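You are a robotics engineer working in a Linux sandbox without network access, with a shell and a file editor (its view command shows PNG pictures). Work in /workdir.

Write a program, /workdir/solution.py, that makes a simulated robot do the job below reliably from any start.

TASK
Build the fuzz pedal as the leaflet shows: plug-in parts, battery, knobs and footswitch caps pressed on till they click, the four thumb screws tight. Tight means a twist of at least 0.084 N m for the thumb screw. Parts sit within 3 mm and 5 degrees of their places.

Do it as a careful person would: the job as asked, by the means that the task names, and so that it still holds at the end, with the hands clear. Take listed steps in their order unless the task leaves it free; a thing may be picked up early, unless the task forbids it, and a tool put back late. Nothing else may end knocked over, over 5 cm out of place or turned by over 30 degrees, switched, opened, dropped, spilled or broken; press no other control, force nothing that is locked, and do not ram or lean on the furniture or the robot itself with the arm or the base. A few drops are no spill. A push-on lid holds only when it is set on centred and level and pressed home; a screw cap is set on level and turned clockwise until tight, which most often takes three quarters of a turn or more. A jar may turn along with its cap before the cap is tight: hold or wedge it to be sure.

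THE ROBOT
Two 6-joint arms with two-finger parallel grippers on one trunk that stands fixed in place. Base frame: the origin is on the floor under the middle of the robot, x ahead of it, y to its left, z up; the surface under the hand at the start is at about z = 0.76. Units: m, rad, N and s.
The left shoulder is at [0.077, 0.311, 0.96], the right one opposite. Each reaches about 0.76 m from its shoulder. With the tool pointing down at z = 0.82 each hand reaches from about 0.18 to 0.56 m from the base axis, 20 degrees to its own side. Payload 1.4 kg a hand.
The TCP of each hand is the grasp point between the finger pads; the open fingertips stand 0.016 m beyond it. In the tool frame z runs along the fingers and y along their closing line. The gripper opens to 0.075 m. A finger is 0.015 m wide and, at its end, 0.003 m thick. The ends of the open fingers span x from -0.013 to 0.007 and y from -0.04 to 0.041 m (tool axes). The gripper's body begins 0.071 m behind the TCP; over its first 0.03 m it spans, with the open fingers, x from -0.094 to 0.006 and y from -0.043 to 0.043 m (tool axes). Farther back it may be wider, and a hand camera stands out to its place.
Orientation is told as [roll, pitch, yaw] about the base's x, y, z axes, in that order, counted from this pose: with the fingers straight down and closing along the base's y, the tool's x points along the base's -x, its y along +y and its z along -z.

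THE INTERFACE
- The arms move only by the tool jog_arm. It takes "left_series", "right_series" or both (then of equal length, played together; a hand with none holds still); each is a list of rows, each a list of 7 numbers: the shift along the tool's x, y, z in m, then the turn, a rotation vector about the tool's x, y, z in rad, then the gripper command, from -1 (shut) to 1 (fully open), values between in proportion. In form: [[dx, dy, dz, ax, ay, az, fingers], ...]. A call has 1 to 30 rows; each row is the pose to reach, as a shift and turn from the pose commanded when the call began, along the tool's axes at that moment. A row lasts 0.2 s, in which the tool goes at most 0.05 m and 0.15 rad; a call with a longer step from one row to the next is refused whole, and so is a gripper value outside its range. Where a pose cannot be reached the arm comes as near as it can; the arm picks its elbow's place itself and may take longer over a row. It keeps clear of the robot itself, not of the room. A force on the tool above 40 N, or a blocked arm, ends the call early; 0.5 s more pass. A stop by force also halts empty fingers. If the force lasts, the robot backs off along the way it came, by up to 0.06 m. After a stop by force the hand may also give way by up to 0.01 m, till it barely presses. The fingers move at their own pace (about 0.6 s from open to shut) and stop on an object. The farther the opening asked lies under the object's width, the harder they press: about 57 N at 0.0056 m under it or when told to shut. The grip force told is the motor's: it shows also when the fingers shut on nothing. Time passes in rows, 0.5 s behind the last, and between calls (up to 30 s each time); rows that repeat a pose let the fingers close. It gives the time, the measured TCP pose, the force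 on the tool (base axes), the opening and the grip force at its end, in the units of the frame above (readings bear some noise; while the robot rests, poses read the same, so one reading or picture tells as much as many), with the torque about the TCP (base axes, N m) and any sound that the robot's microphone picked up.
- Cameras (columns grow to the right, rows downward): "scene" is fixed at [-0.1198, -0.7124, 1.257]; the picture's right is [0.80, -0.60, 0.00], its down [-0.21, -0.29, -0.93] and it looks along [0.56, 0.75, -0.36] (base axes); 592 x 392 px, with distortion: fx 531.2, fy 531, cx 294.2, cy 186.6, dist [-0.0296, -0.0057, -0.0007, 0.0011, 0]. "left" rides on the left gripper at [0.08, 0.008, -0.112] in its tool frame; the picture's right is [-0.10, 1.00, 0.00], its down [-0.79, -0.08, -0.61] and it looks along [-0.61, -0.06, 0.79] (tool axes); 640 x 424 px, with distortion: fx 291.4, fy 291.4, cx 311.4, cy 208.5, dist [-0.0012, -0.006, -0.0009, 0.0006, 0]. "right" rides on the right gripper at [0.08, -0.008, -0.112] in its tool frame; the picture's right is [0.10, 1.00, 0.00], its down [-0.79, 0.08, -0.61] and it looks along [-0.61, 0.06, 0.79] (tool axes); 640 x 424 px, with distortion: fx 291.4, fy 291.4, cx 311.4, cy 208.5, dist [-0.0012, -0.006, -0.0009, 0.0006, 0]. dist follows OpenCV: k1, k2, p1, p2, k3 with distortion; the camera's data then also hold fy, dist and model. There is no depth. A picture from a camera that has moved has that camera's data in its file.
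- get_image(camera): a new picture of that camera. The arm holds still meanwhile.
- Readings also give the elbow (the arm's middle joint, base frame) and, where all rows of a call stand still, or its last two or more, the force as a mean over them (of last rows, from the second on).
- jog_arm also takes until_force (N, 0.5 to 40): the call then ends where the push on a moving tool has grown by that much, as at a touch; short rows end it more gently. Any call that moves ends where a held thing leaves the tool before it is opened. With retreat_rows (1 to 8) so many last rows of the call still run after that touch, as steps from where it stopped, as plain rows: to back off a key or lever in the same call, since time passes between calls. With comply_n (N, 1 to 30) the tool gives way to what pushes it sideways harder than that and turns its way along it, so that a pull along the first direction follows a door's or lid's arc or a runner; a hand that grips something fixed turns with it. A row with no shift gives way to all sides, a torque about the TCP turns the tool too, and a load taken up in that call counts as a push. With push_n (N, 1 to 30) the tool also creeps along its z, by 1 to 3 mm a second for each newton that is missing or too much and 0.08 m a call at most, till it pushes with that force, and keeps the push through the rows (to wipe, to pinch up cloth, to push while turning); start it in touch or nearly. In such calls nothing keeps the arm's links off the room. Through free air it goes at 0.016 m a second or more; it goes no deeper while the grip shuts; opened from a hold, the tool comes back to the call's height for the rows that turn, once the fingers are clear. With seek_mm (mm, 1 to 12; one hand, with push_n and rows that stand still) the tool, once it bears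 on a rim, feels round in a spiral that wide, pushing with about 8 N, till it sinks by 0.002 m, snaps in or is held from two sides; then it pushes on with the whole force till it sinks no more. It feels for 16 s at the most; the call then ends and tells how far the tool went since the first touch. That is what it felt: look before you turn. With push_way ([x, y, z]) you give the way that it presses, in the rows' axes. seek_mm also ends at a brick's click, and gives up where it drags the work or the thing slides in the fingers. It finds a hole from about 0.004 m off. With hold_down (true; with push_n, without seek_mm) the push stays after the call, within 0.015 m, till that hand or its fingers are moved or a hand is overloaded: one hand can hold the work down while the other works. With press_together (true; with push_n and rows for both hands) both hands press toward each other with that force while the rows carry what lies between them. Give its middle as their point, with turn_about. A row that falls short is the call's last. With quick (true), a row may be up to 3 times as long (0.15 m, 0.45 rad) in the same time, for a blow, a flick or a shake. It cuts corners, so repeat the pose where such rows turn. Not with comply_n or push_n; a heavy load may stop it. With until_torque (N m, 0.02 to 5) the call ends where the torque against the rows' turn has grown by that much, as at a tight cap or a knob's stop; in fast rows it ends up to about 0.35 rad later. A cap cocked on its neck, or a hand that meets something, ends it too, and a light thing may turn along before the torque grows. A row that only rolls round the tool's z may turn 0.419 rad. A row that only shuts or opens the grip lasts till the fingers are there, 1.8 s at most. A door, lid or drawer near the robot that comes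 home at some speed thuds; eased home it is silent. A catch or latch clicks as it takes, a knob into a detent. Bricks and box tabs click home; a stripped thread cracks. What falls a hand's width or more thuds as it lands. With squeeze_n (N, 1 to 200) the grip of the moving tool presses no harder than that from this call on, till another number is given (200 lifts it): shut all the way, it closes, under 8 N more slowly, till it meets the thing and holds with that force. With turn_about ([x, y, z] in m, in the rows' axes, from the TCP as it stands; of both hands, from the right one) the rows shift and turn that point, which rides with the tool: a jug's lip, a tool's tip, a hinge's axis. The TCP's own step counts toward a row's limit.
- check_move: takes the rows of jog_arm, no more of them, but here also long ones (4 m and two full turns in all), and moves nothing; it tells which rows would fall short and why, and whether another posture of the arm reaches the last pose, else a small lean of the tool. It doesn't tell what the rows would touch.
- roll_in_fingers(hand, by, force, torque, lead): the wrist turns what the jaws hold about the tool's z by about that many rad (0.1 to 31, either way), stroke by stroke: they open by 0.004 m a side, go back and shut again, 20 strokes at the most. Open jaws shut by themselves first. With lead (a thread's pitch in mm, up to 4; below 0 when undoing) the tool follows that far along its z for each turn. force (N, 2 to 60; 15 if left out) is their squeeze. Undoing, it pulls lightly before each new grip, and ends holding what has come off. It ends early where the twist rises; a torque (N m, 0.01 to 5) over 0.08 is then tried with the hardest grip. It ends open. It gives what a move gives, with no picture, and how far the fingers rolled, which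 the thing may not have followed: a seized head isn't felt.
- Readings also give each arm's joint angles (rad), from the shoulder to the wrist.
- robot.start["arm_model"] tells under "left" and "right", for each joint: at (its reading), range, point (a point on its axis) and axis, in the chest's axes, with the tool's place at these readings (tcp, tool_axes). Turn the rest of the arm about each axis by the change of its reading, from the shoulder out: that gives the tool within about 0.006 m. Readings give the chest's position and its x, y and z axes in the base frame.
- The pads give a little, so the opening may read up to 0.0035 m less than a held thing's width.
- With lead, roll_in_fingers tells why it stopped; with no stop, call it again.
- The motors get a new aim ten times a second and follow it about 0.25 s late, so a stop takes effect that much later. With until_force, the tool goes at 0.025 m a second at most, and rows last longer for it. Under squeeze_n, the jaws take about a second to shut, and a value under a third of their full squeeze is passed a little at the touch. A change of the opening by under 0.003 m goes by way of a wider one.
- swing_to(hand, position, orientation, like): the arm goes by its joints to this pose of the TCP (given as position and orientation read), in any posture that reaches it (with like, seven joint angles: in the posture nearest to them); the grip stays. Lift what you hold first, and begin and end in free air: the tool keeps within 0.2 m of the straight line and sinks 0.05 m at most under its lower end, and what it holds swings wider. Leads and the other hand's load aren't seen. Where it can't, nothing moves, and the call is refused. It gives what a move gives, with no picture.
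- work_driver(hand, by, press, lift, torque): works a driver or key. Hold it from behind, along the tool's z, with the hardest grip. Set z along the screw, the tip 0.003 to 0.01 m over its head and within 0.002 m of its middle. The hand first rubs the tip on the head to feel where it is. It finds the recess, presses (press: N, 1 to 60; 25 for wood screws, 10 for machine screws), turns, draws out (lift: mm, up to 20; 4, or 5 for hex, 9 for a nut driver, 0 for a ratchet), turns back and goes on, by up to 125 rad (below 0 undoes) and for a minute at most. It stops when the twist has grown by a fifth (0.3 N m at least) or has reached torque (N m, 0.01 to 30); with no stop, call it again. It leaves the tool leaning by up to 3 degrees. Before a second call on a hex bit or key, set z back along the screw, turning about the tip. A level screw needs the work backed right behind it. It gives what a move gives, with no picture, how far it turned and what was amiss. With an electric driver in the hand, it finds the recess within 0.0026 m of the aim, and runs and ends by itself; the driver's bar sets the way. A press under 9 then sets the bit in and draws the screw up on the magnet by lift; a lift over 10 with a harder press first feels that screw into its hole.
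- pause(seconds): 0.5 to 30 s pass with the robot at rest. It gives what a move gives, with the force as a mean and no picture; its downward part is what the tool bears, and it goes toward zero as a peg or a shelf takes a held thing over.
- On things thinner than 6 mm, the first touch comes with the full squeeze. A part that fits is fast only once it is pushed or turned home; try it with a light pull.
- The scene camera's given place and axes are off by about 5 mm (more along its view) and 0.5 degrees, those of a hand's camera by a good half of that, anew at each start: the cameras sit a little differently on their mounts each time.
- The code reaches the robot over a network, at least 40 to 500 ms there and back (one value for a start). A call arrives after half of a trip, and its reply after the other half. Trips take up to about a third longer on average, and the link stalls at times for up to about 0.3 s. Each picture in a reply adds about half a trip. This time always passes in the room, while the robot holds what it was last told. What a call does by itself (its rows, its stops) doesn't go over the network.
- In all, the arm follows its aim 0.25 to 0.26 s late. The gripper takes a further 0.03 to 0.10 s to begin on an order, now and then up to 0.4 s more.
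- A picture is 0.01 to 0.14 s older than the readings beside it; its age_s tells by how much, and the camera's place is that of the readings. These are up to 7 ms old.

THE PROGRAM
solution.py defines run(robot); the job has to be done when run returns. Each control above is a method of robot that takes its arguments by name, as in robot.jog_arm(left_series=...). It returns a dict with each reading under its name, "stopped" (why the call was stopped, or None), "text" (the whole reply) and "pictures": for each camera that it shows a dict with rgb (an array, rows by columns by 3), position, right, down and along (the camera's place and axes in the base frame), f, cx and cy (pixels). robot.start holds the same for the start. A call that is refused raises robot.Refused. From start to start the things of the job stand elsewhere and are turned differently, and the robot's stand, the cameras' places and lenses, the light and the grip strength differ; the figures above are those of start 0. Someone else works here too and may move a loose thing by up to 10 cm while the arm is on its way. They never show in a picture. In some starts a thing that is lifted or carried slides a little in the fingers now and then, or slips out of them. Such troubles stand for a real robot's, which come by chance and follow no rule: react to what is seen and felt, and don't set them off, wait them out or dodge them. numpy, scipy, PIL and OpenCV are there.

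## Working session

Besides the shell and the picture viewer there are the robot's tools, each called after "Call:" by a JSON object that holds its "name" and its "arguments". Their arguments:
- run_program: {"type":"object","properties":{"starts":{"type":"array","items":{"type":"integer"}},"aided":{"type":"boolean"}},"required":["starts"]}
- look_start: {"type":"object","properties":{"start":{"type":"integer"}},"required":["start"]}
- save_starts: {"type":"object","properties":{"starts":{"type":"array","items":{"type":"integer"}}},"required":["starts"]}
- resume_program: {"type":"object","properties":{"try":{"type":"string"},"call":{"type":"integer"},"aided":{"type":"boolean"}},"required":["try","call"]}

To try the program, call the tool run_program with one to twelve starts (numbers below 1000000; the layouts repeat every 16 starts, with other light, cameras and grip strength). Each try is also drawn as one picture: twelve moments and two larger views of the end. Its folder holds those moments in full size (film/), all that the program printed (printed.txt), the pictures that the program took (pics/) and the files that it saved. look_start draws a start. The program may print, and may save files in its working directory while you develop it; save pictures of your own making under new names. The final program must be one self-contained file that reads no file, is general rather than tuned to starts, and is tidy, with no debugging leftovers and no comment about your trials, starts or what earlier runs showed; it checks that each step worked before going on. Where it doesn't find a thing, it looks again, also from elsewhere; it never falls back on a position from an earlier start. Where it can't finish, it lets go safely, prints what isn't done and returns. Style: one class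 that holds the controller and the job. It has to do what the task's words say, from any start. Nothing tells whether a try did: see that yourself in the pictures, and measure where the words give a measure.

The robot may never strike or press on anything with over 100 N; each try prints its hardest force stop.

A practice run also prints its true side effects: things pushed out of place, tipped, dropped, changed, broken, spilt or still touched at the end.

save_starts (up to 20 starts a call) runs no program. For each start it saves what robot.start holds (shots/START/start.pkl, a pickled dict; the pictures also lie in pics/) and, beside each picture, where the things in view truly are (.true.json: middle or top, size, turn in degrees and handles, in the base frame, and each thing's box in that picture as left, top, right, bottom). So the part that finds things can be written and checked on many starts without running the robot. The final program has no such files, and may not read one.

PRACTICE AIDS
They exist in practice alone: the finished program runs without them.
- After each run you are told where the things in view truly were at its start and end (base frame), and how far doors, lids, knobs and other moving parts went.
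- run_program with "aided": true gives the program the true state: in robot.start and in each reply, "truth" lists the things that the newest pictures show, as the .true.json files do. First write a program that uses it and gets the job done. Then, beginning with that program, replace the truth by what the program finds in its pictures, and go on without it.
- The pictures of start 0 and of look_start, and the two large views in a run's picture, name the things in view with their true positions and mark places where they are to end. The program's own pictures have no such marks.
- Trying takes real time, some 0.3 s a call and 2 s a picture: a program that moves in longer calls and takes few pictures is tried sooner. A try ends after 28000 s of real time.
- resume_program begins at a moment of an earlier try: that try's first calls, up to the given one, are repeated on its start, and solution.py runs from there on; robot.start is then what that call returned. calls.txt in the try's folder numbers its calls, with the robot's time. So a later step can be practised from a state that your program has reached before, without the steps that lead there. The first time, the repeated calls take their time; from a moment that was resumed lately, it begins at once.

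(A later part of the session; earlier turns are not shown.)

```bash
cd /workdir; cat src/h_job.py; cat dev/x14.py; cat dev/runner.py dev/tr.py
```

```text
    # ------------------------------------------------------------ searching

    def find_plate(self, hand):
        """Finds the board or the panel, on its tray or else on the table; it is kept in sight below the fingertips."""
        plate, bearing = hand.plate, (0, 20, -20)[hand.searches % 3] * DEG
        hand.searches += 1
        spots = [] if plate.pose is None else [plate.pose[:2, 3].copy()]
        for x, y in spots + list(PLATE_AREAS * np.sign(hand.arm.base[:2])):
            views = self.tour(hand, [self.viewpoint(hand, np.array([x + 0.08, y, TABLE_HEIGHT + 0.04]), bearing, 0.34, 16 * DEG)])
            if self.find_outline(plate, views, (x, y), (0.1, 0.1), np.arange(0, 360, 7.5) * DEG):
                return
        raise Setback(f"the {plate.name} is not to be seen")

    def find_pedal(self, hand, near):
        """Finds the enclosure, or the panel once that covers it, somewhere about this point of the table."""
        for bearing in (0, 30, -30):
            views = self.tour(hand, [self.viewpoint(hand, np.array([*near, TABLE_HEIGHT + 0.01]), bearing * DEG, 0.22)])
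            if self.find_outline(self.pedal, views, near, (0.11, 0.11), np.arange(-32, 33, 4) * DEG):
                self.tour(hand, self.viewpoints(hand, self.pedal, 2), self.pedal)
                return
        raise Setback(f"the {self.pedal.name} is not to be seen")

    def sees(self, hand, thing):
        """Whether one of the large things is about where it was."""
        return any(self.measure(self.tour(hand, [tool])[0], thing) for tool in self.viewpoints(hand, thing, 2))

    def scan_tray(self, hand, near):
        """Looks the hand's tray over from several sides and fits it; gives the views, or none if it does not show."""
        middle = np.r_[near, TABLE_HEIGHT + DECKS[hand.tray.name]]
        views = self.tour(hand, [self.viewpoint(hand, middle + (x, y, 0), bearing * DEG, distance) for x, y, bearing, distance in TRAY_VIEWS])
        return views if self.find_outline(hand.tray, views, near, (0.05, 0.05), np.arange(-12, 13, 2) * DEG) else []

    def survey(self, hand):
        """Finds the hand's tray and the parts on it, and with them the arm's errors."""
        plate, tray = hand.plate, hand.tray
        for thing in [plate, tray, *hand.parts]:
            thing.pose = None
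        self.forget_errors(hand)
        self.find_plate(hand)
        views = self.scan_tray(hand, plate.pose[:2, 3] - (0.05, 0))
        if not views:
            raise Setback(f"the {tray.name} is not to be seen")
        rest = DECKS[plate.name] - plate.local[2, 3]
        if abs(rest) < 6 * MM:
            self.absorb(plate, self.table, shifted(plate.local, UP * rest), np.diag([0, 0, 2 / MM ** 2, 0, 0, 0]))
        for thing in hand.parts:
            for fit in self.proposals(thing, views, tray.pose[:2, 3], TRAY_HALF)[:1]:
                self.put(thing, self.table, fit.pose, fit.doubt + doubt(1, 1, 0, 0))

    def sweeps(self, hand, last):
        """Looks ever further afield from this point; yields the views, with the middle and half size of the area in them."""
        def sweep(middle):
            point = np.r_[middle, self.ground(np.array([middle]))[0] + 8 * MM]
            return self.tour(hand, [self.viewpoint(hand, point, bearing * DEG, 0.19) for bearing in (-40, 0, 40)]), middle, (0.075, 0.075)

        yield sweep(last)
        yield self.scan_tray(hand, hand.tray.pose[:2, 3].copy()), hand.tray.pose[:2, 3], TRAY_HALF
        areas = [hand.tray.pose[:2, 3] + (x, y) for x in (-0.05, 0.05) for y in (-0.05, 0.05)]
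        areas += [area * np.sign(hand.arm.base[:2]) for area in TABLE_AREAS]
        for middle in sorted(areas, key=lambda area: np.linalg.norm(area - last)):
            yield sweep(middle)

    def locate(self, hand, thing):
        """Makes sure where a loose thing is, searching for it if it is not where it was."""
        if thing is hand.plate:
            if not self.sees(hand, thing):
                self.find_plate(hand)
                self.tour(hand, self.viewpoints(hand, thing, 2), thing)
            return
        if thing.pose is not None and self.inspect(hand, thing):
            return
        last, thing.pose, tried = (hand.tray if thing.pose is None else thing).pose[:2, 3].copy(), None, []
        for views, middle, half in self.sweeps(hand, last):
            fits = self.proposals(thing, views, middle, half) if views else []
            for fit in [fit for fit in fits if apart(fit.spot, tried)][:3]:
                self.put(thing, self.table, fit.pose, fit.doubt + doubt(1, 1, 0, 0))
                if self.inspect(hand, thing):
                    return
                thing.pose = None
                tried.append(fit.spot)
        raise Setback(f"a {thing.name} is not to be found")

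    # ------------------------------------------------------------ the job

    def fetch_pedal(self, hand):
        """Slides the enclosure, with what is in it, to where the hand can work on it from straight above."""
        pedal = self.pedal
        for attempt in range(4):
            self.find_pedal(hand, (0.56, -0.02) if pedal.pose is None else pedal.pose[:2, 3].copy())
            goal = frame((*BENCHES[hand.side], pedal.pose[2, 3]))
            if np.linalg.norm(pedal.pose[:2, 3] - goal[:2, 3]) < 0.02 and abs(yaw_of(pedal.pose)) < 12 * DEG:
                return
            self.grip(hand, pedal, self.plan(hand, pedal, [goal]))
            for place in [frame((0.385, *pedal.pose[1:3, 3]))] * int(pedal.pose[0, 3] > 0.42) + [goal]:
                self.glide(hand, place @ inverse(pedal.local), pace=0.008, learning=0)
            beyond = shifted(goal, (goal - pedal.pose)[:3, 3] * (0.8, 0.8, 0))
            self.glide(hand, beyond @ inverse(pedal.local), pace=0.005, learning=0)
            self.let_go(hand, self.table)
        raise Setback(f"the {pedal.name} does not slide into reach")

    def check_pedal(self, hand):
        """Makes sure that the pedal stands within reach, and that the board has not come up."""
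        if (not self.sees(hand, self.pedal) or np.linalg.norm(self.pedal.pose[:2, 3] - BENCHES[hand.side]) > 0.04
                or abs(yaw_of(self.pedal.pose)) > 22 * DEG):
            self.fetch_pedal(hand)
        board = self.inner[0]
        if hand is self.left and board.thing.fitted:
            self.loosen(board.thing, doubt(1, 2.5, 1.5, 0.5))
            if not self.sits(hand, board, board.started):
                self.take(hand, board)
                self.lay(hand, board)

    def take(self, hand, seat):
        """Picks the part up so that it can go into the seat; it is set down and gripped anew where one grip will not do."""
        thing = seat.thing
        for attempt in range(5):
            self.locate(hand, thing)
            grip = self.plan(hand, thing, [seat.base.pose @ place for place in seat.places])
            if grip.direct:
                seat.place = inverse(seat.base.pose) @ grip.place
            hand.bound = grip.place
            self.grip(hand, thing, grip)
            self.lift(hand)
            if grip.direct:
                return
            self.set_down(hand, grip.place)
        raise Setback(f"the {thing.name} does not come to lie well")

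    def sits(self, hand, seat, height):
        """Looks whether the part is in its seat, at most that high over it; in doubt it looks from other sides too."""
        thing, leeway = seat.thing, 1.6 if seat.name == "screw" else 1
        for skip in (0, 2):
            self.loosen(thing, doubt(0.5, 1, 1, 1))
            seen = [self.measure(view, thing) for view in self.tour(hand, self.viewpoints(hand, thing, 2, skip))]
            miss = self.miss(seat, thing) / leeway
            if any(seen) and max(*np.abs(miss[:2]), -miss[2]) < 2.5 * MM and miss[2] < height and np.linalg.norm(miss[3:5]) < 10 * DEG:
                return True
        return False

    def lay(self, hand, seat):
        """Lays the board or the panel into its place, or stands a screw in its hole."""
        self.enter(hand, seat)
        self.glide(hand, self.hold_over(hand, seat, -2 * MM), pace=0.002, learning=0)
        self.let_go(hand, seat.base)
        if not self.sits(hand, seat, seat.started):
            raise Setback(f"the {seat.name} does not lie in its place")

    def plug(self, hand, seat):
        """Presses a part into its seat till it clicks."""
        if hand.held is not None:
            self.enter(hand, seat)
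            self.let_go(hand, seat.base)
        for attempt in range(3):
            if self.clicked or self.sits(hand, seat, seat.rims[0] - MM) and self.press_home(hand, seat):
                break
        else:
            if not self.sits(hand, seat, MM):
                raise Setback(f"the {seat.name} does not click")
        self.put(seat.thing, seat.base, seat.base.pose @ seat.place, doubt(0.3, 0.3, 0.5, 1))

    def install(self, hand, seat):
        """Fits a part into the seat; one that is partly in already is not pulled out again."""
        if seat.thing is None:
            spare = [thing for thing in [hand.plate, *hand.parts] if thing.name == seat.name and not thing.fitted]
            seat.thing = min(spare, key=lambda thing: np.inf if thing.pose is None else thing.pose[0, 3])
        else:
            self.check_pedal(hand)
        if not (seat.thing.pose is not None and seat.thing.parent is seat.base and self.sits(hand, seat, seat.started)):
            self.take(hand, seat)
        if seat.forces:
            self.plug(hand, seat)
        elif hand.held is not None:
            self.lay(hand, seat)
        seat.thing.fitted = True
        if seat.name == "panel":
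            self.cover(seat.thing)

    def cover(self, panel):
        """From now on the panel stands for the whole pedal."""
        self.attach(panel, self.table)
        for thing in [self.pedal, self.left.plate, *self.left.parts]:
            thing.pose = None
        self.pedal, panel.name, panel.shape = panel, "pedal", self.shapes["pedal"]

    def around_screw(self, hand, seat, yaw):
        """The tool's pose that has the fingertips about a screw's head, just over the panel."""
        hole = apply(seat.base.pose, (*seat.place[:2, 3], (FINGER_END + 3.5) * MM))
        return frame(hole, leaning(np.arctan2(*(hole - hand.arm.base)[1::-1]) + yaw, 0 * yaw))

    def wind(self, hand, seat, start, end, opening, **options):
        """Sets the fingers, then turns the tool about the screw; shut fingers bear down on it a little."""
        tools = self.around_screw(hand, seat, np.linspace(start, end, int(abs(end - start) / 0.135) + 2)[1:])
        readings = [self.reading_at(hand, tool) for tool in shifted(tools, -UP * 1.5 * MM * (opening == 0))]
        waits = 3 if opening or not hand.opening else 7
        return self.follow(hand, [hand.joints] * waits + readings, opening, learning=0, **options)

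    def twist_home(self, hand, seat, yaw):
        """Turns the screw on in small steps with a hard grip; gives the yaw reached and whether it took the twist twice running."""
        taken = 0
        for step in range(7):
            self.wind(hand, seat, yaw, yaw - FIRM_STEP, 0.0, squeeze_n=55)
            yaw, taken = yaw - FIRM_STEP, taken + 1 if hand.twist > SCREW_TWIST else 0
            if taken == 2 or step > 1 and hand.twist < SCREW_TWIST * 0.6:
                break
        return yaw, taken == 2

    def tighten(self, hand, seat):
        """Runs a screw down clockwise with a light grip, which slips before the thread can strip, and twists it tight."""
        start, opening = STROKE / 2, 22 * MM
        self.check_pedal(hand)
        self.travel(hand, shifted(self.around_screw(hand, seat, start), UP * 0.02), opening)
        self.look(hand)
        self.glide(hand, self.around_screw(hand, seat, start), pace=0.004)
        for stroke in range(MOST_STROKES):
            if not self.look(hand, self.pedal):
                raise Setback("the pedal is not where it was")
            if seat.tight_strokes >= 2:
                self.glide(hand, shifted(hand.pose, UP * 0.02), pace=0.005)
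                return
            self.settle(hand, self.around_screw(hand, seat, start), np.r_[MM, MM, 1.2 * MM, 2 * DEG, 2 * DEG, 10 * DEG])
            yaw, tight = self.twist_home(hand, seat, start) if seat.strokes >= FREE_STROKES else (start, False)
            if not tight:
                self.wind(hand, seat, yaw, -start, 0.0, squeeze_n=18)
                yaw = -start
            held = 9 * MM < hand.width < 14 * MM
            self.wind(hand, seat, yaw, start, opening, squeeze_n=FULL_SQUEEZE)
            swing = np.r_[np.cross(self.pedal.pose[:3, :3] @ seat.place[:3, 3], UP), UP] * (6 if seat.strokes >= FREE_STROKES else 2) * DEG
            self.loosen(self.pedal, doubt(1.5, 0.1, 0.1, 2) + np.outer(swing, swing))
            if not held:
                raise Setback("the fingers did not close on the screw")
            seat.strokes, seat.tight_strokes = seat.strokes + 1, seat.tight_strokes + tight
        raise Setback("a screw does not get tight")

    def recover(self, hand):
        """Frees the hand after a setback: what it still holds is set down on the table."""
        thing = hand.held
        if thing is not None and thing is not self.pedal and hand.width > hand.held_width - 2.5 * MM:
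            self.glide(hand, shifted(hand.pose, UP * 0.02), pace=0.005, learning=0)
            turns = about_z(np.arange(0, 360, 15) * DEG) @ hand.bound[:3, :3]
            places = np.array([place for near in RESTS for place in self.rests(hand, thing, near, turns)]).reshape(-1, 4, 4)
            rates = self.rate(hand, shifted(places, UP * 2 * MM) @ inverse(thing.local), hand.width + 7 * MM, self.height_maps())
            if np.isfinite(rates).any():
                self.set_down(hand, places[rates.argmax()])
                return
        if thing is not None:
            fall = self.ground(thing.pose[None, :3, 3], thing)[0] - apply(thing.pose, thing.shape.skin)[:, 2].min()
            if hand.width > hand.held_width - 2.5 * MM:
                self.glide(hand, shifted(hand.pose, UP * fall), pace=0.002, learning=0)
            else:
                self.put(thing, hand, shifted(thing.pose, UP * fall), doubt(0, 0, 0, 0))
                thing.tilt = 90 * DEG
            self.put(thing, self.table, thing.pose, doubt(4, 3, 2, 5))
        hand.held = None
        self.relax(hand, min(hand.width + 7 * MM, WIDEST))
        self.glide(hand, shifted(hand.pose, UP * 0.02), pace=0.005)

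    def insist(self, step, hand, *arguments):
        """Does a step, starting it over after each setback; tells whether it got done."""
        for attempt in range(ATTEMPTS):
            try:
                if hand.upset:
                    hand.upset = False
                    self.recover(hand)
                step(hand, *arguments)
                return True
            except (Setback, self.robot.Refused, np.linalg.LinAlgError) as setback:
                hand.upset = True
                print(f"Setback: {setback}.")
< truncated lines 270-273 >
...  def seats(name, base, spots, rims, yaws=(0,), play=6.0):
        """Where parts go: spots in the base and the heights of the rims over them in mm, turns and their play in degrees."""
        loose = {"board": 1.5, "panel": 2.0, "screw": 2.3}
        return [Record(name=name, base=base, places=[frame(np.array(spot) * MM, about_z(yaw * DEG)) for yaw in yaws],
                       rims=np.array(rims) * MM, started=loose.get(name, rims[0] - BITE / MM) * MM, play=play, thing=None,
                       strokes=0, tight_strokes=0, nudges=(3,) if name in loose else PRESSES[:4], forces=() if name in loose else PRESSES) for spot in spots]

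    def steps(self):
        """The job in the leaflet's order: what each step does, its method and that method's arguments."""
        left, right, box, board, panel = self.left, self.right, self.pedal, self.left.plate, self.right.plate
        self.inner = (self.seats("board", box, [(19, 0, 12.2)], [7.8], play=0.4)
                      + self.seats("capacitor", board, [(0.7, -31, 0), (0.7, 31, 0)], [5.4])
                      + self.seats("chip", board, [(-22.3, 0, 0)], [5.4], (0, 180), 1.2)
                      + self.seats("relay", board, [(0.7, 0, 0)], [5.4], (0, 180), 1.2)
                      + self.seats("transistor", board, [(-22.3, -31, 0), (-22.3, 31, 0)], [5.4])
                      + self.seats("battery", box, [(-36.5, 0, 5)], [5], play=0.8))
        lid = self.seats("panel", box, [(0, 0, 38)], [16.9, 6.5], play=0.3)
        screws = self.seats("screw", panel, [(51.2 * x, 64.6 * y, -4.5) for x, y in ((-1, -1), (1, 1), (1, -1), (-1, 1))], [4.5])
        tops = (self.seats("knob", panel, [(41.2, y, 1) for y in (36, 0, -36)], [11], play=1.2)
                + self.seats("cap", panel, [(-30, y, 9) for y in (42.1, -42.1)], [7.4]))
        self.outer = lid + screws + tops

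        def prepare(hand):
            return [(f"find the parts on the {hand.side}", self.survey, hand), ("bring the enclosure near", self.fetch_pedal, hand)]

        def fit(hand, seats):
            return [(f"fit a {seat.name}", self.install, hand, seat) for seat in seats]

        return (prepare(left) + fit(left, self.inner) + prepare(right) + fit(right, lid + screws)
                + [("tighten a screw", self.tighten, right, seat) for seat in screws] + fit(right, tops))

    def build(self):
        steps = self.steps()
        while steps and self.insist(*steps[0][1:]):
            steps.pop(0)
        for hand in self.hands:
            self.insist(self.park, hand)
        print("Not done: " + ", ".join(step[0] for step in steps) + "." if steps else "The pedal is built.")


def run(robot):
    PedalBuilder(robot).build()
from tr import *
def a_wind(b,r,n,h,seat,start,end,opening,**k):
    if opening==0: say(b,' wind',seat.strokes,k['squeeze_n'],'T',h.twist,'w',round(h.width*1000,1),'grip',r['right_gripper_force'],'pedal yaw',round(yaw_of(b.pedal.pose)/DEG,1),'off',v3((h.pose[:3,3]-b.around_screw(h,seat,0)[:3,3])*1000),v3(h.force))
wrapm('wind',a_wind)
def b_ch(b,h): S.loc=h.held.local.copy()
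def a_ch(b,r,n,h):
    s=step_between(S.loc,h.held.local)
    if h.held.name not in DECKS and np.linalg.norm(s[:3])>0.001: say(b,'  SLID',v3(s[:3]*1000),v3(s[3:]/DEG)); snap(b,'slid',[h.held],3)
wrapm('check_hold',a_ch,b_ch)
wrapm('touch_off',lambda b,r,n,h,seat:say(b,' touched',v3(step_between(S.loc,h.held.local)[:3]*1000)))
def a_j(b,r,n,h,*a,**k):
    if k.get('squeeze_n')==7: say(b,'  soft',round(h.width*1000,1),r[h.side+'_gripper_force'],v3(h.force))
wrapm('jog',a_j)
wrapm('proposals',lambda b,r,n,t,*a:say(b,'props',t.name,' | '.join(f'{f.merit:.0f} v{f.vote:.2f} {v3(f.spot[:2]*1000)} t{tilt_of(f.pose)/DEG:.0f}' for f in r[:4])))
def b_inspect(b,h,t): S.near={id(o):o.pose.copy() for o in h.parts if o.pose is not None and o is not t}
def a_inspect(b,r,n,h,t):
    for o in h.parts:
        if id(o) in S.near and not o.fitted:
            s=step_between(S.near[id(o)],o.pose)
            if np.linalg.norm(s[:3])>0.002: say(b,'  neighbour',o.name,v3(s[:3]*1000),v3(s[3:]/DEG))
wrapm('inspect',a_inspect,b_inspect)
prog.FREE_STROKES=11
def run(robot):
    b=PedalBuilder(Logged(robot))
    try: b.build()
    finally:
        print(*OUT,sep=', '); LOG[0].flush()
        print(*[l.strip() for l in open('log.txt') if re.search('Setback|Not done|is built|crack|thud',l)][:10],sep=' | ')
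"""dev harness: logs every call, saves overlays, checkpoints; solution.py = few lines that call main(robot, experiment)."""
import sys,os,pickle,time,traceback,shutil
os.environ.setdefault('OMP_NUM_THREADS','1'); os.environ.setdefault('OPENBLAS_NUM_THREADS','1')
sys.path.insert(0,'/workdir/dev')
from vis import *
cv2.setNumThreads(1)
class Logged:
    def __init__(s,robot,n0=0):
        s._r=robot; s.start=robot.start; s.Refused=robot.Refused; s.n=n0; s.f=open('calls.pkl','wb'); s.last=robot.start; s.truth={}
        pickle.dump(('start',{},pack(robot.start)),s.f); s.f.flush()
    def __getattr__(s,name):
        fn=getattr(s._r,name)
        def call(**kw):
            try: r=fn(**kw)
            except s.Refused as e:
                pickle.dump((name,kw,str(e)),s.f); s.f.flush(); s.n+=1; raise
            s.n+=1; pickle.dump((name,kw,pack(r)),s.f); s.f.flush()
            if 'clock' in r: s.last=r
            if r.get('truth'): s.truth=r['truth']['things'] if isinstance(r['truth'],dict) else r['truth']
            return r
        return call
def pack(r):
    r=dict(r); r['pictures']={k:{**p,'rgb':cv2.imencode('.png',p['rgb'],[cv2.IMWRITE_PNG_COMPRESSION,1])[1]} for k,p in (r.get('pictures') or {}).items()}; return r
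def unpack(r):
    if isinstance(r,str): return r
    r=dict(r); r['pictures']={k:{**p,'rgb':cv2.imdecode(p['rgb'],1)} for k,p in r['pictures'].items()}; return r
def read_calls(d):
    out=[]
    with open(d+'/calls.pkl','rb') as f:
        while True:
            try: out.append(pickle.load(f))
            except (EOFError,pickle.UnpicklingError): return out
class Done(BaseException): pass
class Replay:
    class Refused(Exception): pass
    def __init__(s,d):
        s.calls=read_calls(d); s.start=unpack(s.calls[0][2]); s.n=0; s.last=s.start
    def __getattr__(s,name):
        def call(**kw):
            s.n+=1
            if s.n>=len(s.calls): raise Done('end of log')
            nm,k,r=s.calls[s.n]
            if nm!=name: raise Done(f'diverged at {s.n}: {name} instead of {nm}')
            if isinstance(r,str): raise s.Refused(r)
            r=unpack(r)
            if 'clock' in r: s.last=r
            return r
        return call
def extra_text(r):
    import re
    keep=[l for l in r['text'].split('\n') if not re.match(r'(clock|(left|right)_(position|orientation|ft_|width|gripper_f|joint|elbow)|chest|(left|right) joints allow|truth)',l)]
    return ' | '.join(keep)[:600]
def survey(b,h,hook=None):
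    if not hasattr(b,'T'): b.T={n:b.add(n) for n in DECKS}
    T=b.T; s=1 if h is b.left else -1; n,n2=('board','parts tray') if s>0 else ('panel','panel tray')
    b.travel(h,frame((0.45,0.2*s,0.955),TOOL_DOWN)); b.look(h); first=b.views[-1]
    ok=b.find_outline(T[n],first,(0.58,0.2*s),(0.1,0.1),np.arange(0,360,7.5)*DEG)
    mid=T[n].pose[:3,3]-((0.055,0,0.012) if s>0 else (0.042,0,0.015))
    for (x,y),bear,dist in (((-0.03,0),0,0.22),((-0.05,0.045),-30,0.17),((0.04,0.045),-25,0.17),((0.05,0),0,0.18),((0.04,-0.045),35,0.17),((-0.05,-0.045),40,0.17),((-0.06,0),0,0.17)):
        b.travel(h,b.viewpoint(h,mid+(x,y,0),bear*DEG,dist)); b.look(h)
    ok2=b.find_outline(T[n2],first,mid[:2],(0.05,0.05),np.arange(-12,13,3)*DEG)
    if hook: hook(b,h)
    b.travel(h,b.viewpoint(h,np.array([0.57,-0.02,0.77]),0,0.22)); b.look(h)
    if T['enclosure'].pose is None: ok3=b.find_outline(T['enclosure'],b.views[-1],(0.55,-0.02),(0.1,0.08),np.arange(-12,13,4)*DEG)
    else: ok3=b.measure(b.views[-1],T['enclosure']) or print('no lock')
    b.travel(h,b.viewpoint(h,T['enclosure'].pose[:3,3]+(0,0,0.01),40*s*DEG,0.18)); b.look(h)
    if not(ok and ok2 and ok3): print('SURVEY',h.side,ok,ok2,ok3)
def freeze(b,path,extra=None):
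    """light snapshot: the pictures are taken from the run's calls.pkl again"""
    r=b.robot; b.robot=None; keep=[(v,v.rgb,v.fields,v.tints) for v in b.views]; shapes=b.shapes; own={k:b.__dict__.pop(k) for k in list(b.__dict__) if callable(b.__dict__[k])}
    for v in b.views:
        if hasattr(v,'n'): v.rgb=v.fields=None
        v.tints={}
    b.extra=extra; b.shapes=None
    try: pickle.dump(b,open(path,'wb'))
    finally:
        b.robot=r; b.shapes=shapes; b.extra=None; b.__dict__.update(own)
        for v,*k in keep: v.rgb,v.fields,v.tints=k
_look=PedalBuilder.look
def look(b,*a):
    n=getattr(b.robot,'n',None); r=_look(b,*a)
    if n is not None: b.views[-1].n=n+1
    return r
PedalBuilder.look=look
CALLS={}
def checkpoint(b,label=''):
    if isinstance(b.robot,Logged): freeze(b,f'ck{b.robot.n}.pkl'); print('CK',b.robot.n,label)
def thaw(path,robot=None,d=None):
    b=pickle.load(open(path,'rb')); b.shapes=make_shapes(); d=d or os.path.dirname(path)
    for h in b.hands: h.searches=getattr(h,'searches',0)
    for t in b.things: t.shape=b.shapes[t.name]; t.tilt=getattr(t,'tilt',0.0)
    for v in b.views:
        if v.rgb is None:
            if d not in CALLS: CALLS.clear(); CALLS[d]=read_calls(d)
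            w=make_view(unpack(CALLS[d][v.n][2])['pictures'][v.hand.side]); v.rgb,v.fields=w.rgb,w.fields
    b.robot=robot; return b
def resume(robot,run,n):
    import glob
    return thaw(glob.glob(f'/workdir/runs/{run}*/ck{n}.pkl')[0],Logged(robot,n))
def rerun(exp,run,n0,run0,spy=None):
    """replays a resumed run with the same code"""
    import glob
    r=Replay(glob.glob(f'/workdir/runs/{run}*')[0]); b=thaw(glob.glob(f'/workdir/runs/{run0}*/ck{n0}.pkl')[0],r)
    if spy: spy(b)
    try: exp(b)
    except Done as e: print(e)
    return b
"""tracing wrappers (dev only)"""
from runner import *
import re
P=PedalBuilder
def N(b): return getattr(b.robot,'n',0)
LOG=[None]
def say(b,*a):
    if LOG[0] is None: LOG[0]=open('log.txt','w') if isinstance(b.robot,Logged) else sys.stdout
    print(f'{N(b):4d}',*a,file=LOG[0],flush=True)
def checkpoint(b,label=''):
    if isinstance(b.robot,Logged): freeze(b,f'ck{b.robot.n}.pkl'); say(b,'CK',label)
prog.print=lambda *a: (print(*a,file=LOG[0] or sys.stdout,flush=True))
def v3(x): return '['+' '.join(f'{c:.1f}' for c in x)+']'
def mi(b,seat,t):
    if getattr(seat,'place',None) is None or t is None or t.pose is None: return ''
    e=b.miss(seat,t); return v3(e[:3]*1000)+v3(e[3:]/DEG)
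def fs(v,t):
    f=v.fits.get(id(t)); return f'{t.name} s{f.support:.2f} n{f.count} u{getattr(f,"surprise",0):.1f}' if f else t.name+' unseen'
def snap(b,tag,things,scale=2.5,pad=40):
    if isinstance(b.robot,Logged):
        try: cv2.imwrite(f'p{N(b):04d}{tag}.jpg',overlay(b,b.views[-1],things,scale=scale,box='auto',pad=pad))
        except Exception as e: print('snap',e)
def wrapm(name,after=None,before=None):
    f=getattr(P,name,None)
    if f is None: return
    def g(b,*a,**k):
        n=N(b)
        if before: before(b,*a,**k)
        r=f(b,*a,**k)
        if after: after(b,r,n,*a,**k)
        return r
    g.__name__=name; setattr(P,name,g)
S=Record(seat=None,detail=False,fits=None)
def a_cand(b,r,n,t,views,*a):
    if isinstance(b.robot,Logged) and (not r or r[0].merit<17): freeze(b,f'ca{N(b)}_{t.name}.pkl',(t,views,a))
    S.fits=r; say(b,'cand',t.name,' | '.join(f'{f.merit:.0f} s{f.support:.2f} c{f.tinted:.2f} {v3(f.pose[:3,3]*1000)} t{tilt_of(f.pose)/DEG:.0f}' for f in r[:1]),[round(f.merit) for f in r[1:4]])
wrapm('candidates',a_cand)
def a_plan(b,g,n,h,t,*a,**k):
    T=t.pose@g.tool; P2=g.place@g.tool; say(b,'plan',t.name,'direct' if g.direct else 'REST '+ps(g.place),'contact',v3(g.contact*1000),'w',round(g.width*1000,1),'lean',round(np.arccos(min(1,-T[2,2]))/DEG),round(np.arccos(min(1,-P2[2,2]))/DEG),'room',round(g.room*1000))
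wrapm('plan',a_plan,lambda b,h,t,*a:(setattr(b,'planned',(t,a)),freeze(b,f'pl{N(b)}.pkl')) if isinstance(b.robot,Logged) and tilt_of(t.pose)>0.2 else 0)
def a_grip(b,r,n,h,t,g): say(b,'gripped',round(h.width*1000,1),'pre:',fs(b.views[-1],t),'calls',N(b)-n)
wrapm('grip',a_grip)
def a_lift(b,r,n,h,*a): say(b,'lifted',round(h.width*1000,1),fs(b.views[-1],h.held),v3(h.held.local[:3,3]*1000)); snap(b,'lift',[h.held],3)
wrapm('lift',a_lift)
def a_aim(b,r,n,h): v=b.views[-1]; seat=S.seat; say(b,' aim',r,fs(v,seat.base),fs(v,h.held) if h.held.name in DECKS else '',mi(b,seat,h.held)); snap(b,'aim',[h.held,seat.base],2)
wrapm('aim',a_aim)
wrapm('line_up',lambda b,r,n,h,seat,rise,*a:say(b,' lined',N(b)-n,mi(b,seat,h.held)))
def b_enter(b,h,seat): S.seat=seat; S.detail=True
wrapm('enter',lambda b,r,n,h,seat:say(b,'ENTERED',seat.name),b_enter)
def sound(r): return ' '.join(l for l in r['text'].split('\n') if not re.match(r'(clock|(left|right)(_| joints)|chest|truth)',l))[:200]
def a_glide(b,r,n,h,*a,**k):
    if S.detail and h.held is not None and k.get('learning')==0 and a[0][2,3]<h.pose[2,3]+0.002: say(b,'  down',mi(b,S.seat,h.held),v3(h.force))
wrapm('glide',a_glide)
wrapm('push',lambda b,r,n,h,p,f:say(b,'  push',round(np.linalg.norm(f[-1])),mi(b,S.seat,h.held) if h.held else v3(h.pose[:3,3]*1000),v3(h.force)))
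def a_jog(b,r,n,h,*a,**k):
    if sound(r) or r['stopped']: say(b,'  !!',r['stopped'],sound(r))
wrapm('jog',a_jog)
def b_let(b,*a): S.detail=False
wrapm('let_go',None,b_let)
def a_tour(b,r,n,h,tools,*ts):
    for t in ts:
        if r: say(b,'tour',' ; '.join(fs(v,t) for v in r),mi(b,S.seat,t) if S.seat is not None and S.seat.thing is t else ps(t.pose)); snap(b,'tour',[t],3)
wrapm('tour',a_tour)
wrapm('sits',lambda b,r,n,h,seat,hh:(say(b,'sits',r,mi(b,seat,seat.thing),' ; '.join(fs(v,seat.thing) for v in b.views[-2:])),snap(b,'sits',[seat.thing],2)))
wrapm('read_pointer',lambda b,r,n,t,*a:say(b,'pointer',r,round(yaw_of(t.pose)/DEG,1)))
wrapm('find_outline',lambda b,r,n,t,*a:say(b,'outline',t.name,r,ps(t.pose) if r else ''))
wrapm('press_home',lambda b,r,n,*a:say(b,'PRESS_HOME',r))
wrapm('inspect',lambda b,r,n,h,t:snap(b,'insp',[t] if r else [],3) if r else say(b,'NOT THERE'))

def b_insist(b,step,h,*a):
    S.t0=N(b); S.detail=False; say(b,'=====',step.__name__,h.side,a[0].name if a else '',f'cpu {time.process_time():.0f}')
OUT=[]
def a_insist(b,r,n,step,h,*a):
    OUT.append(f"{a[0].name[:4] if a and step.__name__!='tighten' else step.__name__[:5]} {N(b)-n}{'' if r else ' FAILED'}")
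    if isinstance(b.robot,Logged): freeze(b,f'ck{b.robot.n}.pkl')
wrapm('insist',a_insist,b_insist)
wrapm('recover',None,lambda b,h:say(b,'RECOVER',h.held.name if h.held else None,round(h.width*1000,1)))
def truth(b,name,near):
    T=[t for t in (b.robot.truth or []) if name in t['name']] if isinstance(b.robot,Logged) else []
    T=sorted(T,key=lambda t:np.linalg.norm(np.array(t['centre'])-near))
    return f"{T[0]['centre']} yaw {T[0]['yaw']} tilt {T[0]['tilt']}" if T and np.linalg.norm(np.array(T[0]['centre'])-near)<0.04 else '-'
```

```bash
cd /workdir; sed -n 258,280p src/h_job.py; python3 - <<'E'
import re
p='/workdir/src/h_job.py'; t=open(p).read()
t=t.replace("except (Setback, self.robot.Refused, np.linalg.LinAlgError) as setback:","except (Setback, self.robot.Refused, ValueError, IndexError) as setback:")
open(p,'w').write(t)
E
cp -r src src_bak_028; python3 dev/build.py; wc solution.py; awk 'length>130' solution.py | wc -l; python3 -c "import solution"
```

```text
    def insist(self, step, hand, *arguments):
        """Does a step, starting it over after each setback; tells whether it got done."""
        for attempt in range(ATTEMPTS):
            try:
                if hand.upset:
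                    hand.upset = False
                    self.recover(hand)
                step(hand, *arguments)
                return True
            except (Setback, self.robot.Refused, np.linalg.LinAlgError) as setback:
                hand.upset = True
                print(f"Setback: {setback}.")
        return False

    @staticmethod
    def seats(name, base, spots, rims, yaws=(0,), play=6.0):
        """Where parts go: spots in the base and the heights of the rims over them in mm, turns and their play in degrees."""
        loose = {"board": 1.5, "panel": 2.0, "screw": 2.3}
        return [Record(name=name, base=base, places=[frame(np.array(spot) * MM, about_z(yaw * DEG)) for yaw in yaws],
                       rims=np.array(rims) * MM, started=loose.get(name, rims[0] - BITE / MM) * MM, play=play, thing=None,
                       strokes=0, tight_strokes=0, nudges=(3,) if name in loose else PRESSES[:4], forces=() if name in loose else PRESSES) for spot in spots]

    def steps(self):
  1953  13588 112077 solution.py
19
```

Call:
{"name": "run_program", "arguments": {"starts": [87,92]}}

```text
start 87: the program ran to its end; ended at 2962 s after 1195 calls; force stops 0; side effects: none; picture: runs/028_start87/film.png
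truly, at the start (base frame, m): circuit board middle [0.618, 0.178, 0.817], turned -90.0 degrees; pedal face panel middle [0.6, -0.216, 0.805], turned -89.0 degrees; transistor middle [0.654, 0.102, 0.793], turned -108.0 degrees; transistor middle [0.592, 0.099, 0.793], turned 157.0 degrees; capacitor middle [0.467, 0.137, 0.795], turned 93.0 degrees; capacitor middle [0.489, 0.11, 0.796], turned -90.0 degrees; amplifier chip middle [0.537, 0.163, 0.791], turned 55.0 degrees; relay middle [0.557, 0.11, 0.794], turned -155.0 degrees; pedal battery middle [0.538, 0.218, 0.795], turned -86.0 degrees; thumb screw middle [0.47, -0.146, 0.796], turned -179.0 degrees; thumb screw middle [0.471, -0.194, 0.796], turned -179.0 degrees; thumb screw middle [0.471, -0.242, 0.796], turned -179.0 degrees; thumb screw middle [0.472, -0.29, 0.796], turned -179.0 degrees; pedal knob middle [0.509, -0.146, 0.794], turned -89.0 degrees; pedal knob middle [0.51, -0.218, 0.794], turned -39.0 degrees; pedal knob middle [0.511, -0.29, 0.794], turned 11.0 degrees
truly, at the end (base frame, m): circuit board middle [0.384, -0.098, 0.792], turned -99.0 degrees; pedal face panel middle [0.365, -0.094, 0.803], turned -98.0 degrees; transistor middle [0.356, -0.124, 0.781], turned 127.0 degrees; capacitor middle [0.379, -0.128, 0.784], turned 33.0 degrees; capacitor middle [0.389, -0.067, 0.784], turned 57.0 degrees; amplifier chip middle [0.361, -0.094, 0.78], turned 81.0 degrees; relay middle [0.384, -0.097, 0.783], turned -99.0 degrees; pedal battery middle [0.328, -0.088, 0.775], turned -98.0 degrees; thumb screw middle [0.305, -0.15, 0.801], turned 106.0 degrees; thumb screw middle [0.406, -0.165, 0.801], turned 144.0 degrees; thumb screw middle [0.425, -0.038, 0.801], turned 105.0 degrees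; thumb screw middle [0.324, -0.022, 0.801], turned -177.0 degrees; pedal knob middle [0.411, -0.066, 0.809], turned -100.0 degrees; pedal knob middle [0.405, -0.101, 0.809], turned -100.0 degrees; pedal knob middle [0.399, -0.137, 0.809], turned -99.0 degrees; footswitch cap middle [0.342, -0.048, 0.814], turned 23.0 degrees
The pedal is built.

start 92: the program ran to its end; ended at 2904 s after 1176 calls; force stops 0; side effects: none; picture: runs/028_start92/film.png
truly, at the start (base frame, m): circuit board middle [0.618, 0.178, 0.817], turned -90.0 degrees; pedal face panel middle [0.606, -0.218, 0.805], turned -90.0 degrees; transistor middle [0.474, 0.208, 0.793], turned 50.0 degrees; transistor middle [0.575, 0.09, 0.793], turned -80.0 degrees; capacitor middle [0.544, 0.167, 0.795], turned -107.0 degrees; capacitor middle [0.485, 0.155, 0.795], turned -83.0 degrees; amplifier chip middle [0.577, 0.266, 0.791], turned 167.0 degrees; relay middle [0.64, 0.096, 0.794], turned 104.0 degrees; pedal battery middle [0.538, 0.218, 0.795], turned -86.0 degrees; thumb screw middle [0.477, -0.146, 0.796], turned -180.0 degrees; thumb screw middle [0.477, -0.194, 0.796], turned -180.0 degrees; thumb screw middle [0.477, -0.242, 0.796], turned -180.0 degrees; thumb screw middle [0.477, -0.29, 0.796], turned -180.0 degrees; pedal knob middle [0.516, -0.146, 0.794], turned -90.0 degrees; pedal knob middle [0.516, -0.218, 0.794], turned -40.0 degrees; pedal knob middle [0.516, -0.29, 0.794], turned 10.0 degrees
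truly, at the end (base frame, m): circuit board middle [0.343, -0.101, 0.792], turned -106.0 degrees; pedal face panel middle [0.325, -0.096, 0.803], turned -106.0 degrees; transistor middle [0.312, -0.124, 0.781], turned 8.0 degrees; transistor middle [0.33, -0.065, 0.781], turned -146.0 degrees; capacitor middle [0.352, -0.071, 0.784], turned -99.0 degrees; capacitor middle [0.335, -0.131, 0.784], turned -147.0 degrees; amplifier chip middle [0.321, -0.094, 0.78], turned 74.0 degrees; relay middle [0.343, -0.101, 0.783], turned 74.0 degrees; pedal battery middle [0.29, -0.085, 0.775], turned -107.0 degrees; thumb screw middle [0.294, -0.02, 0.801], turned 157.0 degrees; thumb screw middle [0.356, -0.172, 0.801], turned 173.0 degrees; thumb screw middle [0.392, -0.048, 0.801], turned 104.0 degrees; thumb screw middle [0.258, -0.144, 0.801], turned 93.0 degrees; pedal knob middle [0.374, -0.072, 0.809], turned -107.0 degrees; pedal knob middle [0.364, -0.107, 0.809], turned -107.0 degrees; pedal knob middle [0.354, -0.142, 0.809], turned -108.0 degrees
Setback: the fingers do not get down to the chip.
Setback: the fingers do not get down to the chip.
Setback: the fingers do not get down to the panel.
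Setback: the fingers do not get down to the screw.
The pedal is built.
```

```bash
cd /workdir; cp solution.py solution_028.py; tail -3 runs/028_start87/calls.txt; stat -c '%y %n' runs/028_start87/printed.txt runs/028_start92/printed.txt; ls -t --full-time runs/028_start87/pics | sed -n '2p;$p'; ls -t --full-time runs/028_start92/pics | sed -n '2p;$p'; nproc; uptime
```

```text
1193 2955.1 s jog_arm
1194 2957.4 s jog_arm
1195 2961.8 s jog_arm
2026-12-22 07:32:34.712124724 +0000 runs/028_start87/printed.txt
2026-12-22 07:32:33.840124672 +0000 runs/028_start92/printed.txt
-rw-r--r-- 1 agent agent    275 1970-01-01 00:00:00.000000000 +0000 000_left.json
-rw-r--r-- 1 agent agent 329142 1970-01-01 00:00:00.000000000 +0000 998_right.png
-rw-r--r-- 1 agent agent    275 1970-01-01 00:00:00.000000000 +0000 000_left.json
-rw-r--r-- 1 agent agent 309639 1970-01-01 00:00:00.000000000 +0000 999_right.png
2
 07:35:25 up 14:50,  0 users,  load average: 0.04, 0.10, 0.08
```

View /workdir/runs/028_start92/film.png

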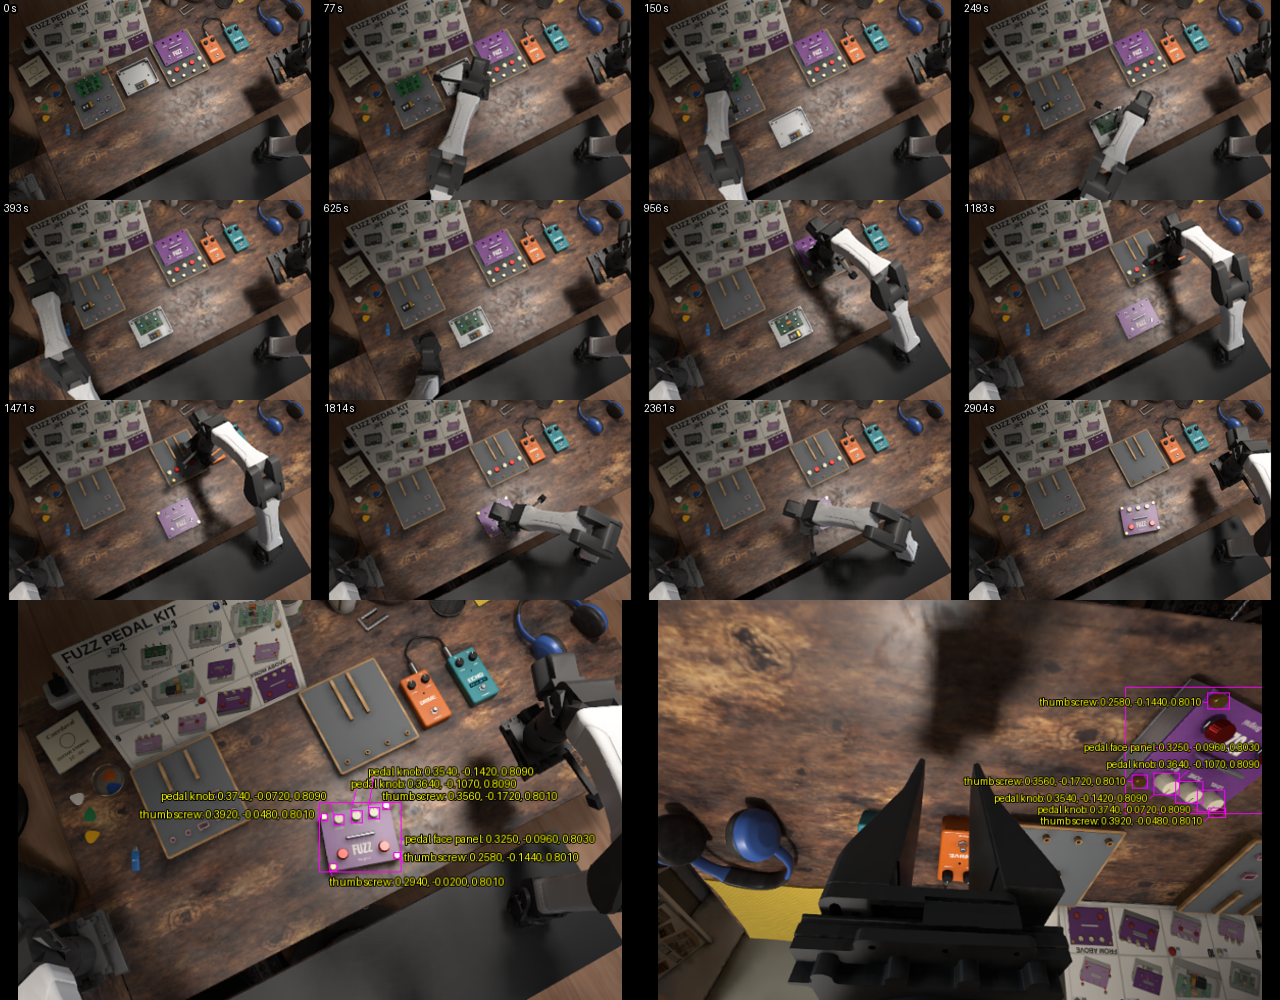

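```bash
cd /workdir; python3 - <<'E'
import itertools
for d in ('028_start92','028_start87'):
    L=[l.split() for l in open(f'runs/{d}/calls.txt') if l[0].isdigit()]
    s=[]
    for k,g in itertools.groupby(L,key=lambda l:l[3]):
        g=list(g)
        if k=='jog_arm' and len(g)>=11: s.append(f'{g[0][0]}:j{len(g)}')
    print(d,len(L),' '.join(s))
E
for d in runs/026_start*; do echo $d $(tail -1 $d/calls.txt) $(grep -c 'get down' $d/log.txt) $(grep ===== $d/log.txt | tail -1); done
```

```text
028_start92 1176 27:j12 66:j12 106:j11 144:j12 225:j14 285:j12 316:j12 359:j15 397:j11 434:j12 491:j14 536:j14 706:j12 1016:j12 1057:j11 1091:j12 1125:j13 1166:j11
028_start87 1195 27:j17 114:j16 158:j12 196:j13 232:j13 268:j11 328:j14 367:j12 404:j13 639:j12 757:j11 1008:j13 1037:j13 1058:j15 1101:j13 1144:j16 1185:j11
runs/026_start48 1203 2616.7 s jog_arm 0 1202 ===== park right cpu 216
runs/026_start49 1354 2988.9 s jog_arm 1 1353 ===== park right cpu 262
runs/026_start50 324 793.5 s jog_arm 0 324 ===== park right cpu 108
runs/026_start51 561 1138.0 s jog_arm 0 558 ===== park right cpu 164
runs/026_start52 1235 3024.9 s jog_arm 0 1234 ===== park right cpu 234
runs/026_start55 1560 4284.9 s jog_arm 0 1559 ===== park right cpu 366
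runs/026_start56 1144 2574.5 s jog_arm 0 1143 ===== park right cpu 241
runs/026_start57 1306 2968.0 s jog_arm 1 1305 ===== park right cpu 268
runs/026_start58 1267 2771.7 s jog_arm 0 1266 ===== park right cpu 254
runs/026_start60 563 1132.9 s jog_arm 1 560 ===== park right cpu 132
runs/026_start61 1206 2566.0 s jog_arm 0 1205 ===== park right cpu 209
runs/026_start62 1435 3088.8 s jog_arm 0 1434 ===== park right cpu 269
```

```bash
cd /workdir; for s in 49 57 60; do grep -B5 -A6 'get down' runs/026_start$s/log.txt | cut -c1-200; echo; done; python3 - <<'E'
import itertools
L=[l.split() for l in open('runs/028_start92/calls.txt') if l[0].isdigit()]
s=[]
for k,g in itertools.groupby(L[:760],key=lambda l:l[3]):
    g=list(g); s.append((f'[{g[0][0]}]' if len(g)>5 else '')+{'jog_arm':'j','get_image':'I','swing_to':'S'}[k]+(str(len(g)) if len(g)>1 else ''))
print(' '.join(s))
E
```

```text
 403   push 1 [-1.9 0.3 -0.6][-0.2 0.2 0.1] [1.6 0.0 2.1]
 403 ENTERED relay
 406 ===== install left transistor cpu 108
 414 cand transistor 17 s0.60 c0.53 [480.3 268.1 781.0] t1 [17, 16, 16]
 414 plan transistor direct contact [0.0 0.0 11.7] w 9.7 lean 1 0 room 9
Setback: the fingers do not get down to the transistor.
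 426 RECOVER None 18.7
 436 sits True [-0.9 0.3 -0.1][-0.2 -0.4 0.1] board s0.59 n306 u1.3 ; board s0.57 n368 u2.1
 442 cand transistor 16 s0.56 c0.56 [480.0 269.0 780.6] t0 [16, 16, 16]
 449 cand transistor 19 s0.40 c0.51 [479.6 269.0 780.9] t1 [19, 18, 18]
 449 plan transistor direct contact [0.0 0.0 11.7] w 9.7 lean 0 1 room 9
 457   soft 9.5 8.3 [-0.9 0.1 1.8]

1118 ENTERED knob
1121 ===== install right knob cpu 227
1129 cand knob 31 s0.70 c0.42 [518.0 -224.6 780.9] t1 [30, 30, 29]
1129 pointer True 49.7
1129 plan knob direct contact [0.0 0.0 11.5] w 20.4 lean 2 1 room 9
Setback: the fingers do not get down to the knob.
1140 RECOVER None 29.6
1151 cand knob 29 s0.71 c0.46 [518.1 -224.2 780.7] t1 [27, 26, 25]
1151 pointer True 49.8
1151 plan knob direct contact [0.0 0.0 11.5] w 20.4 lean 2 1 room 9
1163   soft 18.7 6.7 [-3.4 0.3 1.2]
1164 gripped 18.0 pre: knob s0.85 n28 u2.3 calls 13

 351 NOT THERE
 357 cand transistor 13 s0.50 c0.46 [564.5 116.1 783.6] t0 [12, 3, 2]
 357 props transistor 13 v0.68 [565.5 116.0] t0 | 3 v0.59 [631.5 164.0] t0 | 2 v0.54 [595.5 164.0] t0
 364 cand transistor 23 s0.54 c0.55 [565.1 115.5 783.4] t0 [23, 22, 22]
 364 plan transistor direct contact [0.0 0.0 11.8] w 9.7 lean 20 20 room 9
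Setback: the fingers do not get down to the transistor.
 377 RECOVER None 19.1
 387 sits True [-0.3 -0.7 -0.3][-0.4 -0.6 -0.1] board s0.54 n359 u1.6 ; board s0.56 n277 u1.5
 393 cand transistor 23 s0.60 c0.51 [565.4 116.1 782.2] t1 [23, 23, 22]
 393 plan transistor direct contact [0.0 0.0 11.8] w 9.7 lean 20 21 room 9
 404   soft 9.5 10.6 [-1.4 0.5 -0.5]
 405 gripped 8.9 pre: transistor s0.58 n41 u0.9 calls 12

j I j I j I j I j I j I j I j I j I j I j2 I j2 I [27]j12 I j I j2 I j I j2 I j5 I j I [58]j7 I [66]j12 I j2 I j I j2 I j I j2 I [92]j6 I j I j4 I [106]j11 I j2 I j I j2 I [126]j9 I j I j5 I [144]j12 I j I j2 I j2 I [165]j6 I j I j2 I j I j I j2 I j2 I [187]j7 I j I j2 I j I j I j2 I j2 I [210]j6 I j I j5 I [225]j14 I j I j I j2 I [247]j8 I j I [258]j6 I j I j2 I j2 I j5 I j I j3 I [285]j12 I j I j2 I j2 I j4 I j I j2 I [316]j12 I j2 I j I j I j I j I j2 I [343]j9 I j I j3 I [359]j15 I j2 I j I j2 I [383]j7 I j I j3 I [397]j11 I j I j I j I j I j I j I j I j I j I j2 I j3 I [434]j12 I j I j2 I j I j2 I j4 I j I j2 I [467]j7 I j I [477]j9 I j3 I [491]j14 I j2 I j I j I j I j2 I [518]j7 I j I j I j2 I j2 I [536]j14 I j I [553]j8 I [562]j9 I j2 I j I j2 I j I j2 I j4 I j I [592]j9 I [602]j7 I [610]j7 I [618]j7 I j I j I j I j2 I j2 I [638]j6 I j I [647]j6 I [654]j7 I [662]j9 I j2 I j I j2 I j I j2 I [685]j9 I j I [697]j8 I [706]j12 I j I j I j2 I j I j2 I j3 I j2 I j2 I j2 I j2 I j2 I j2 I j2 I j2 I j2
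```

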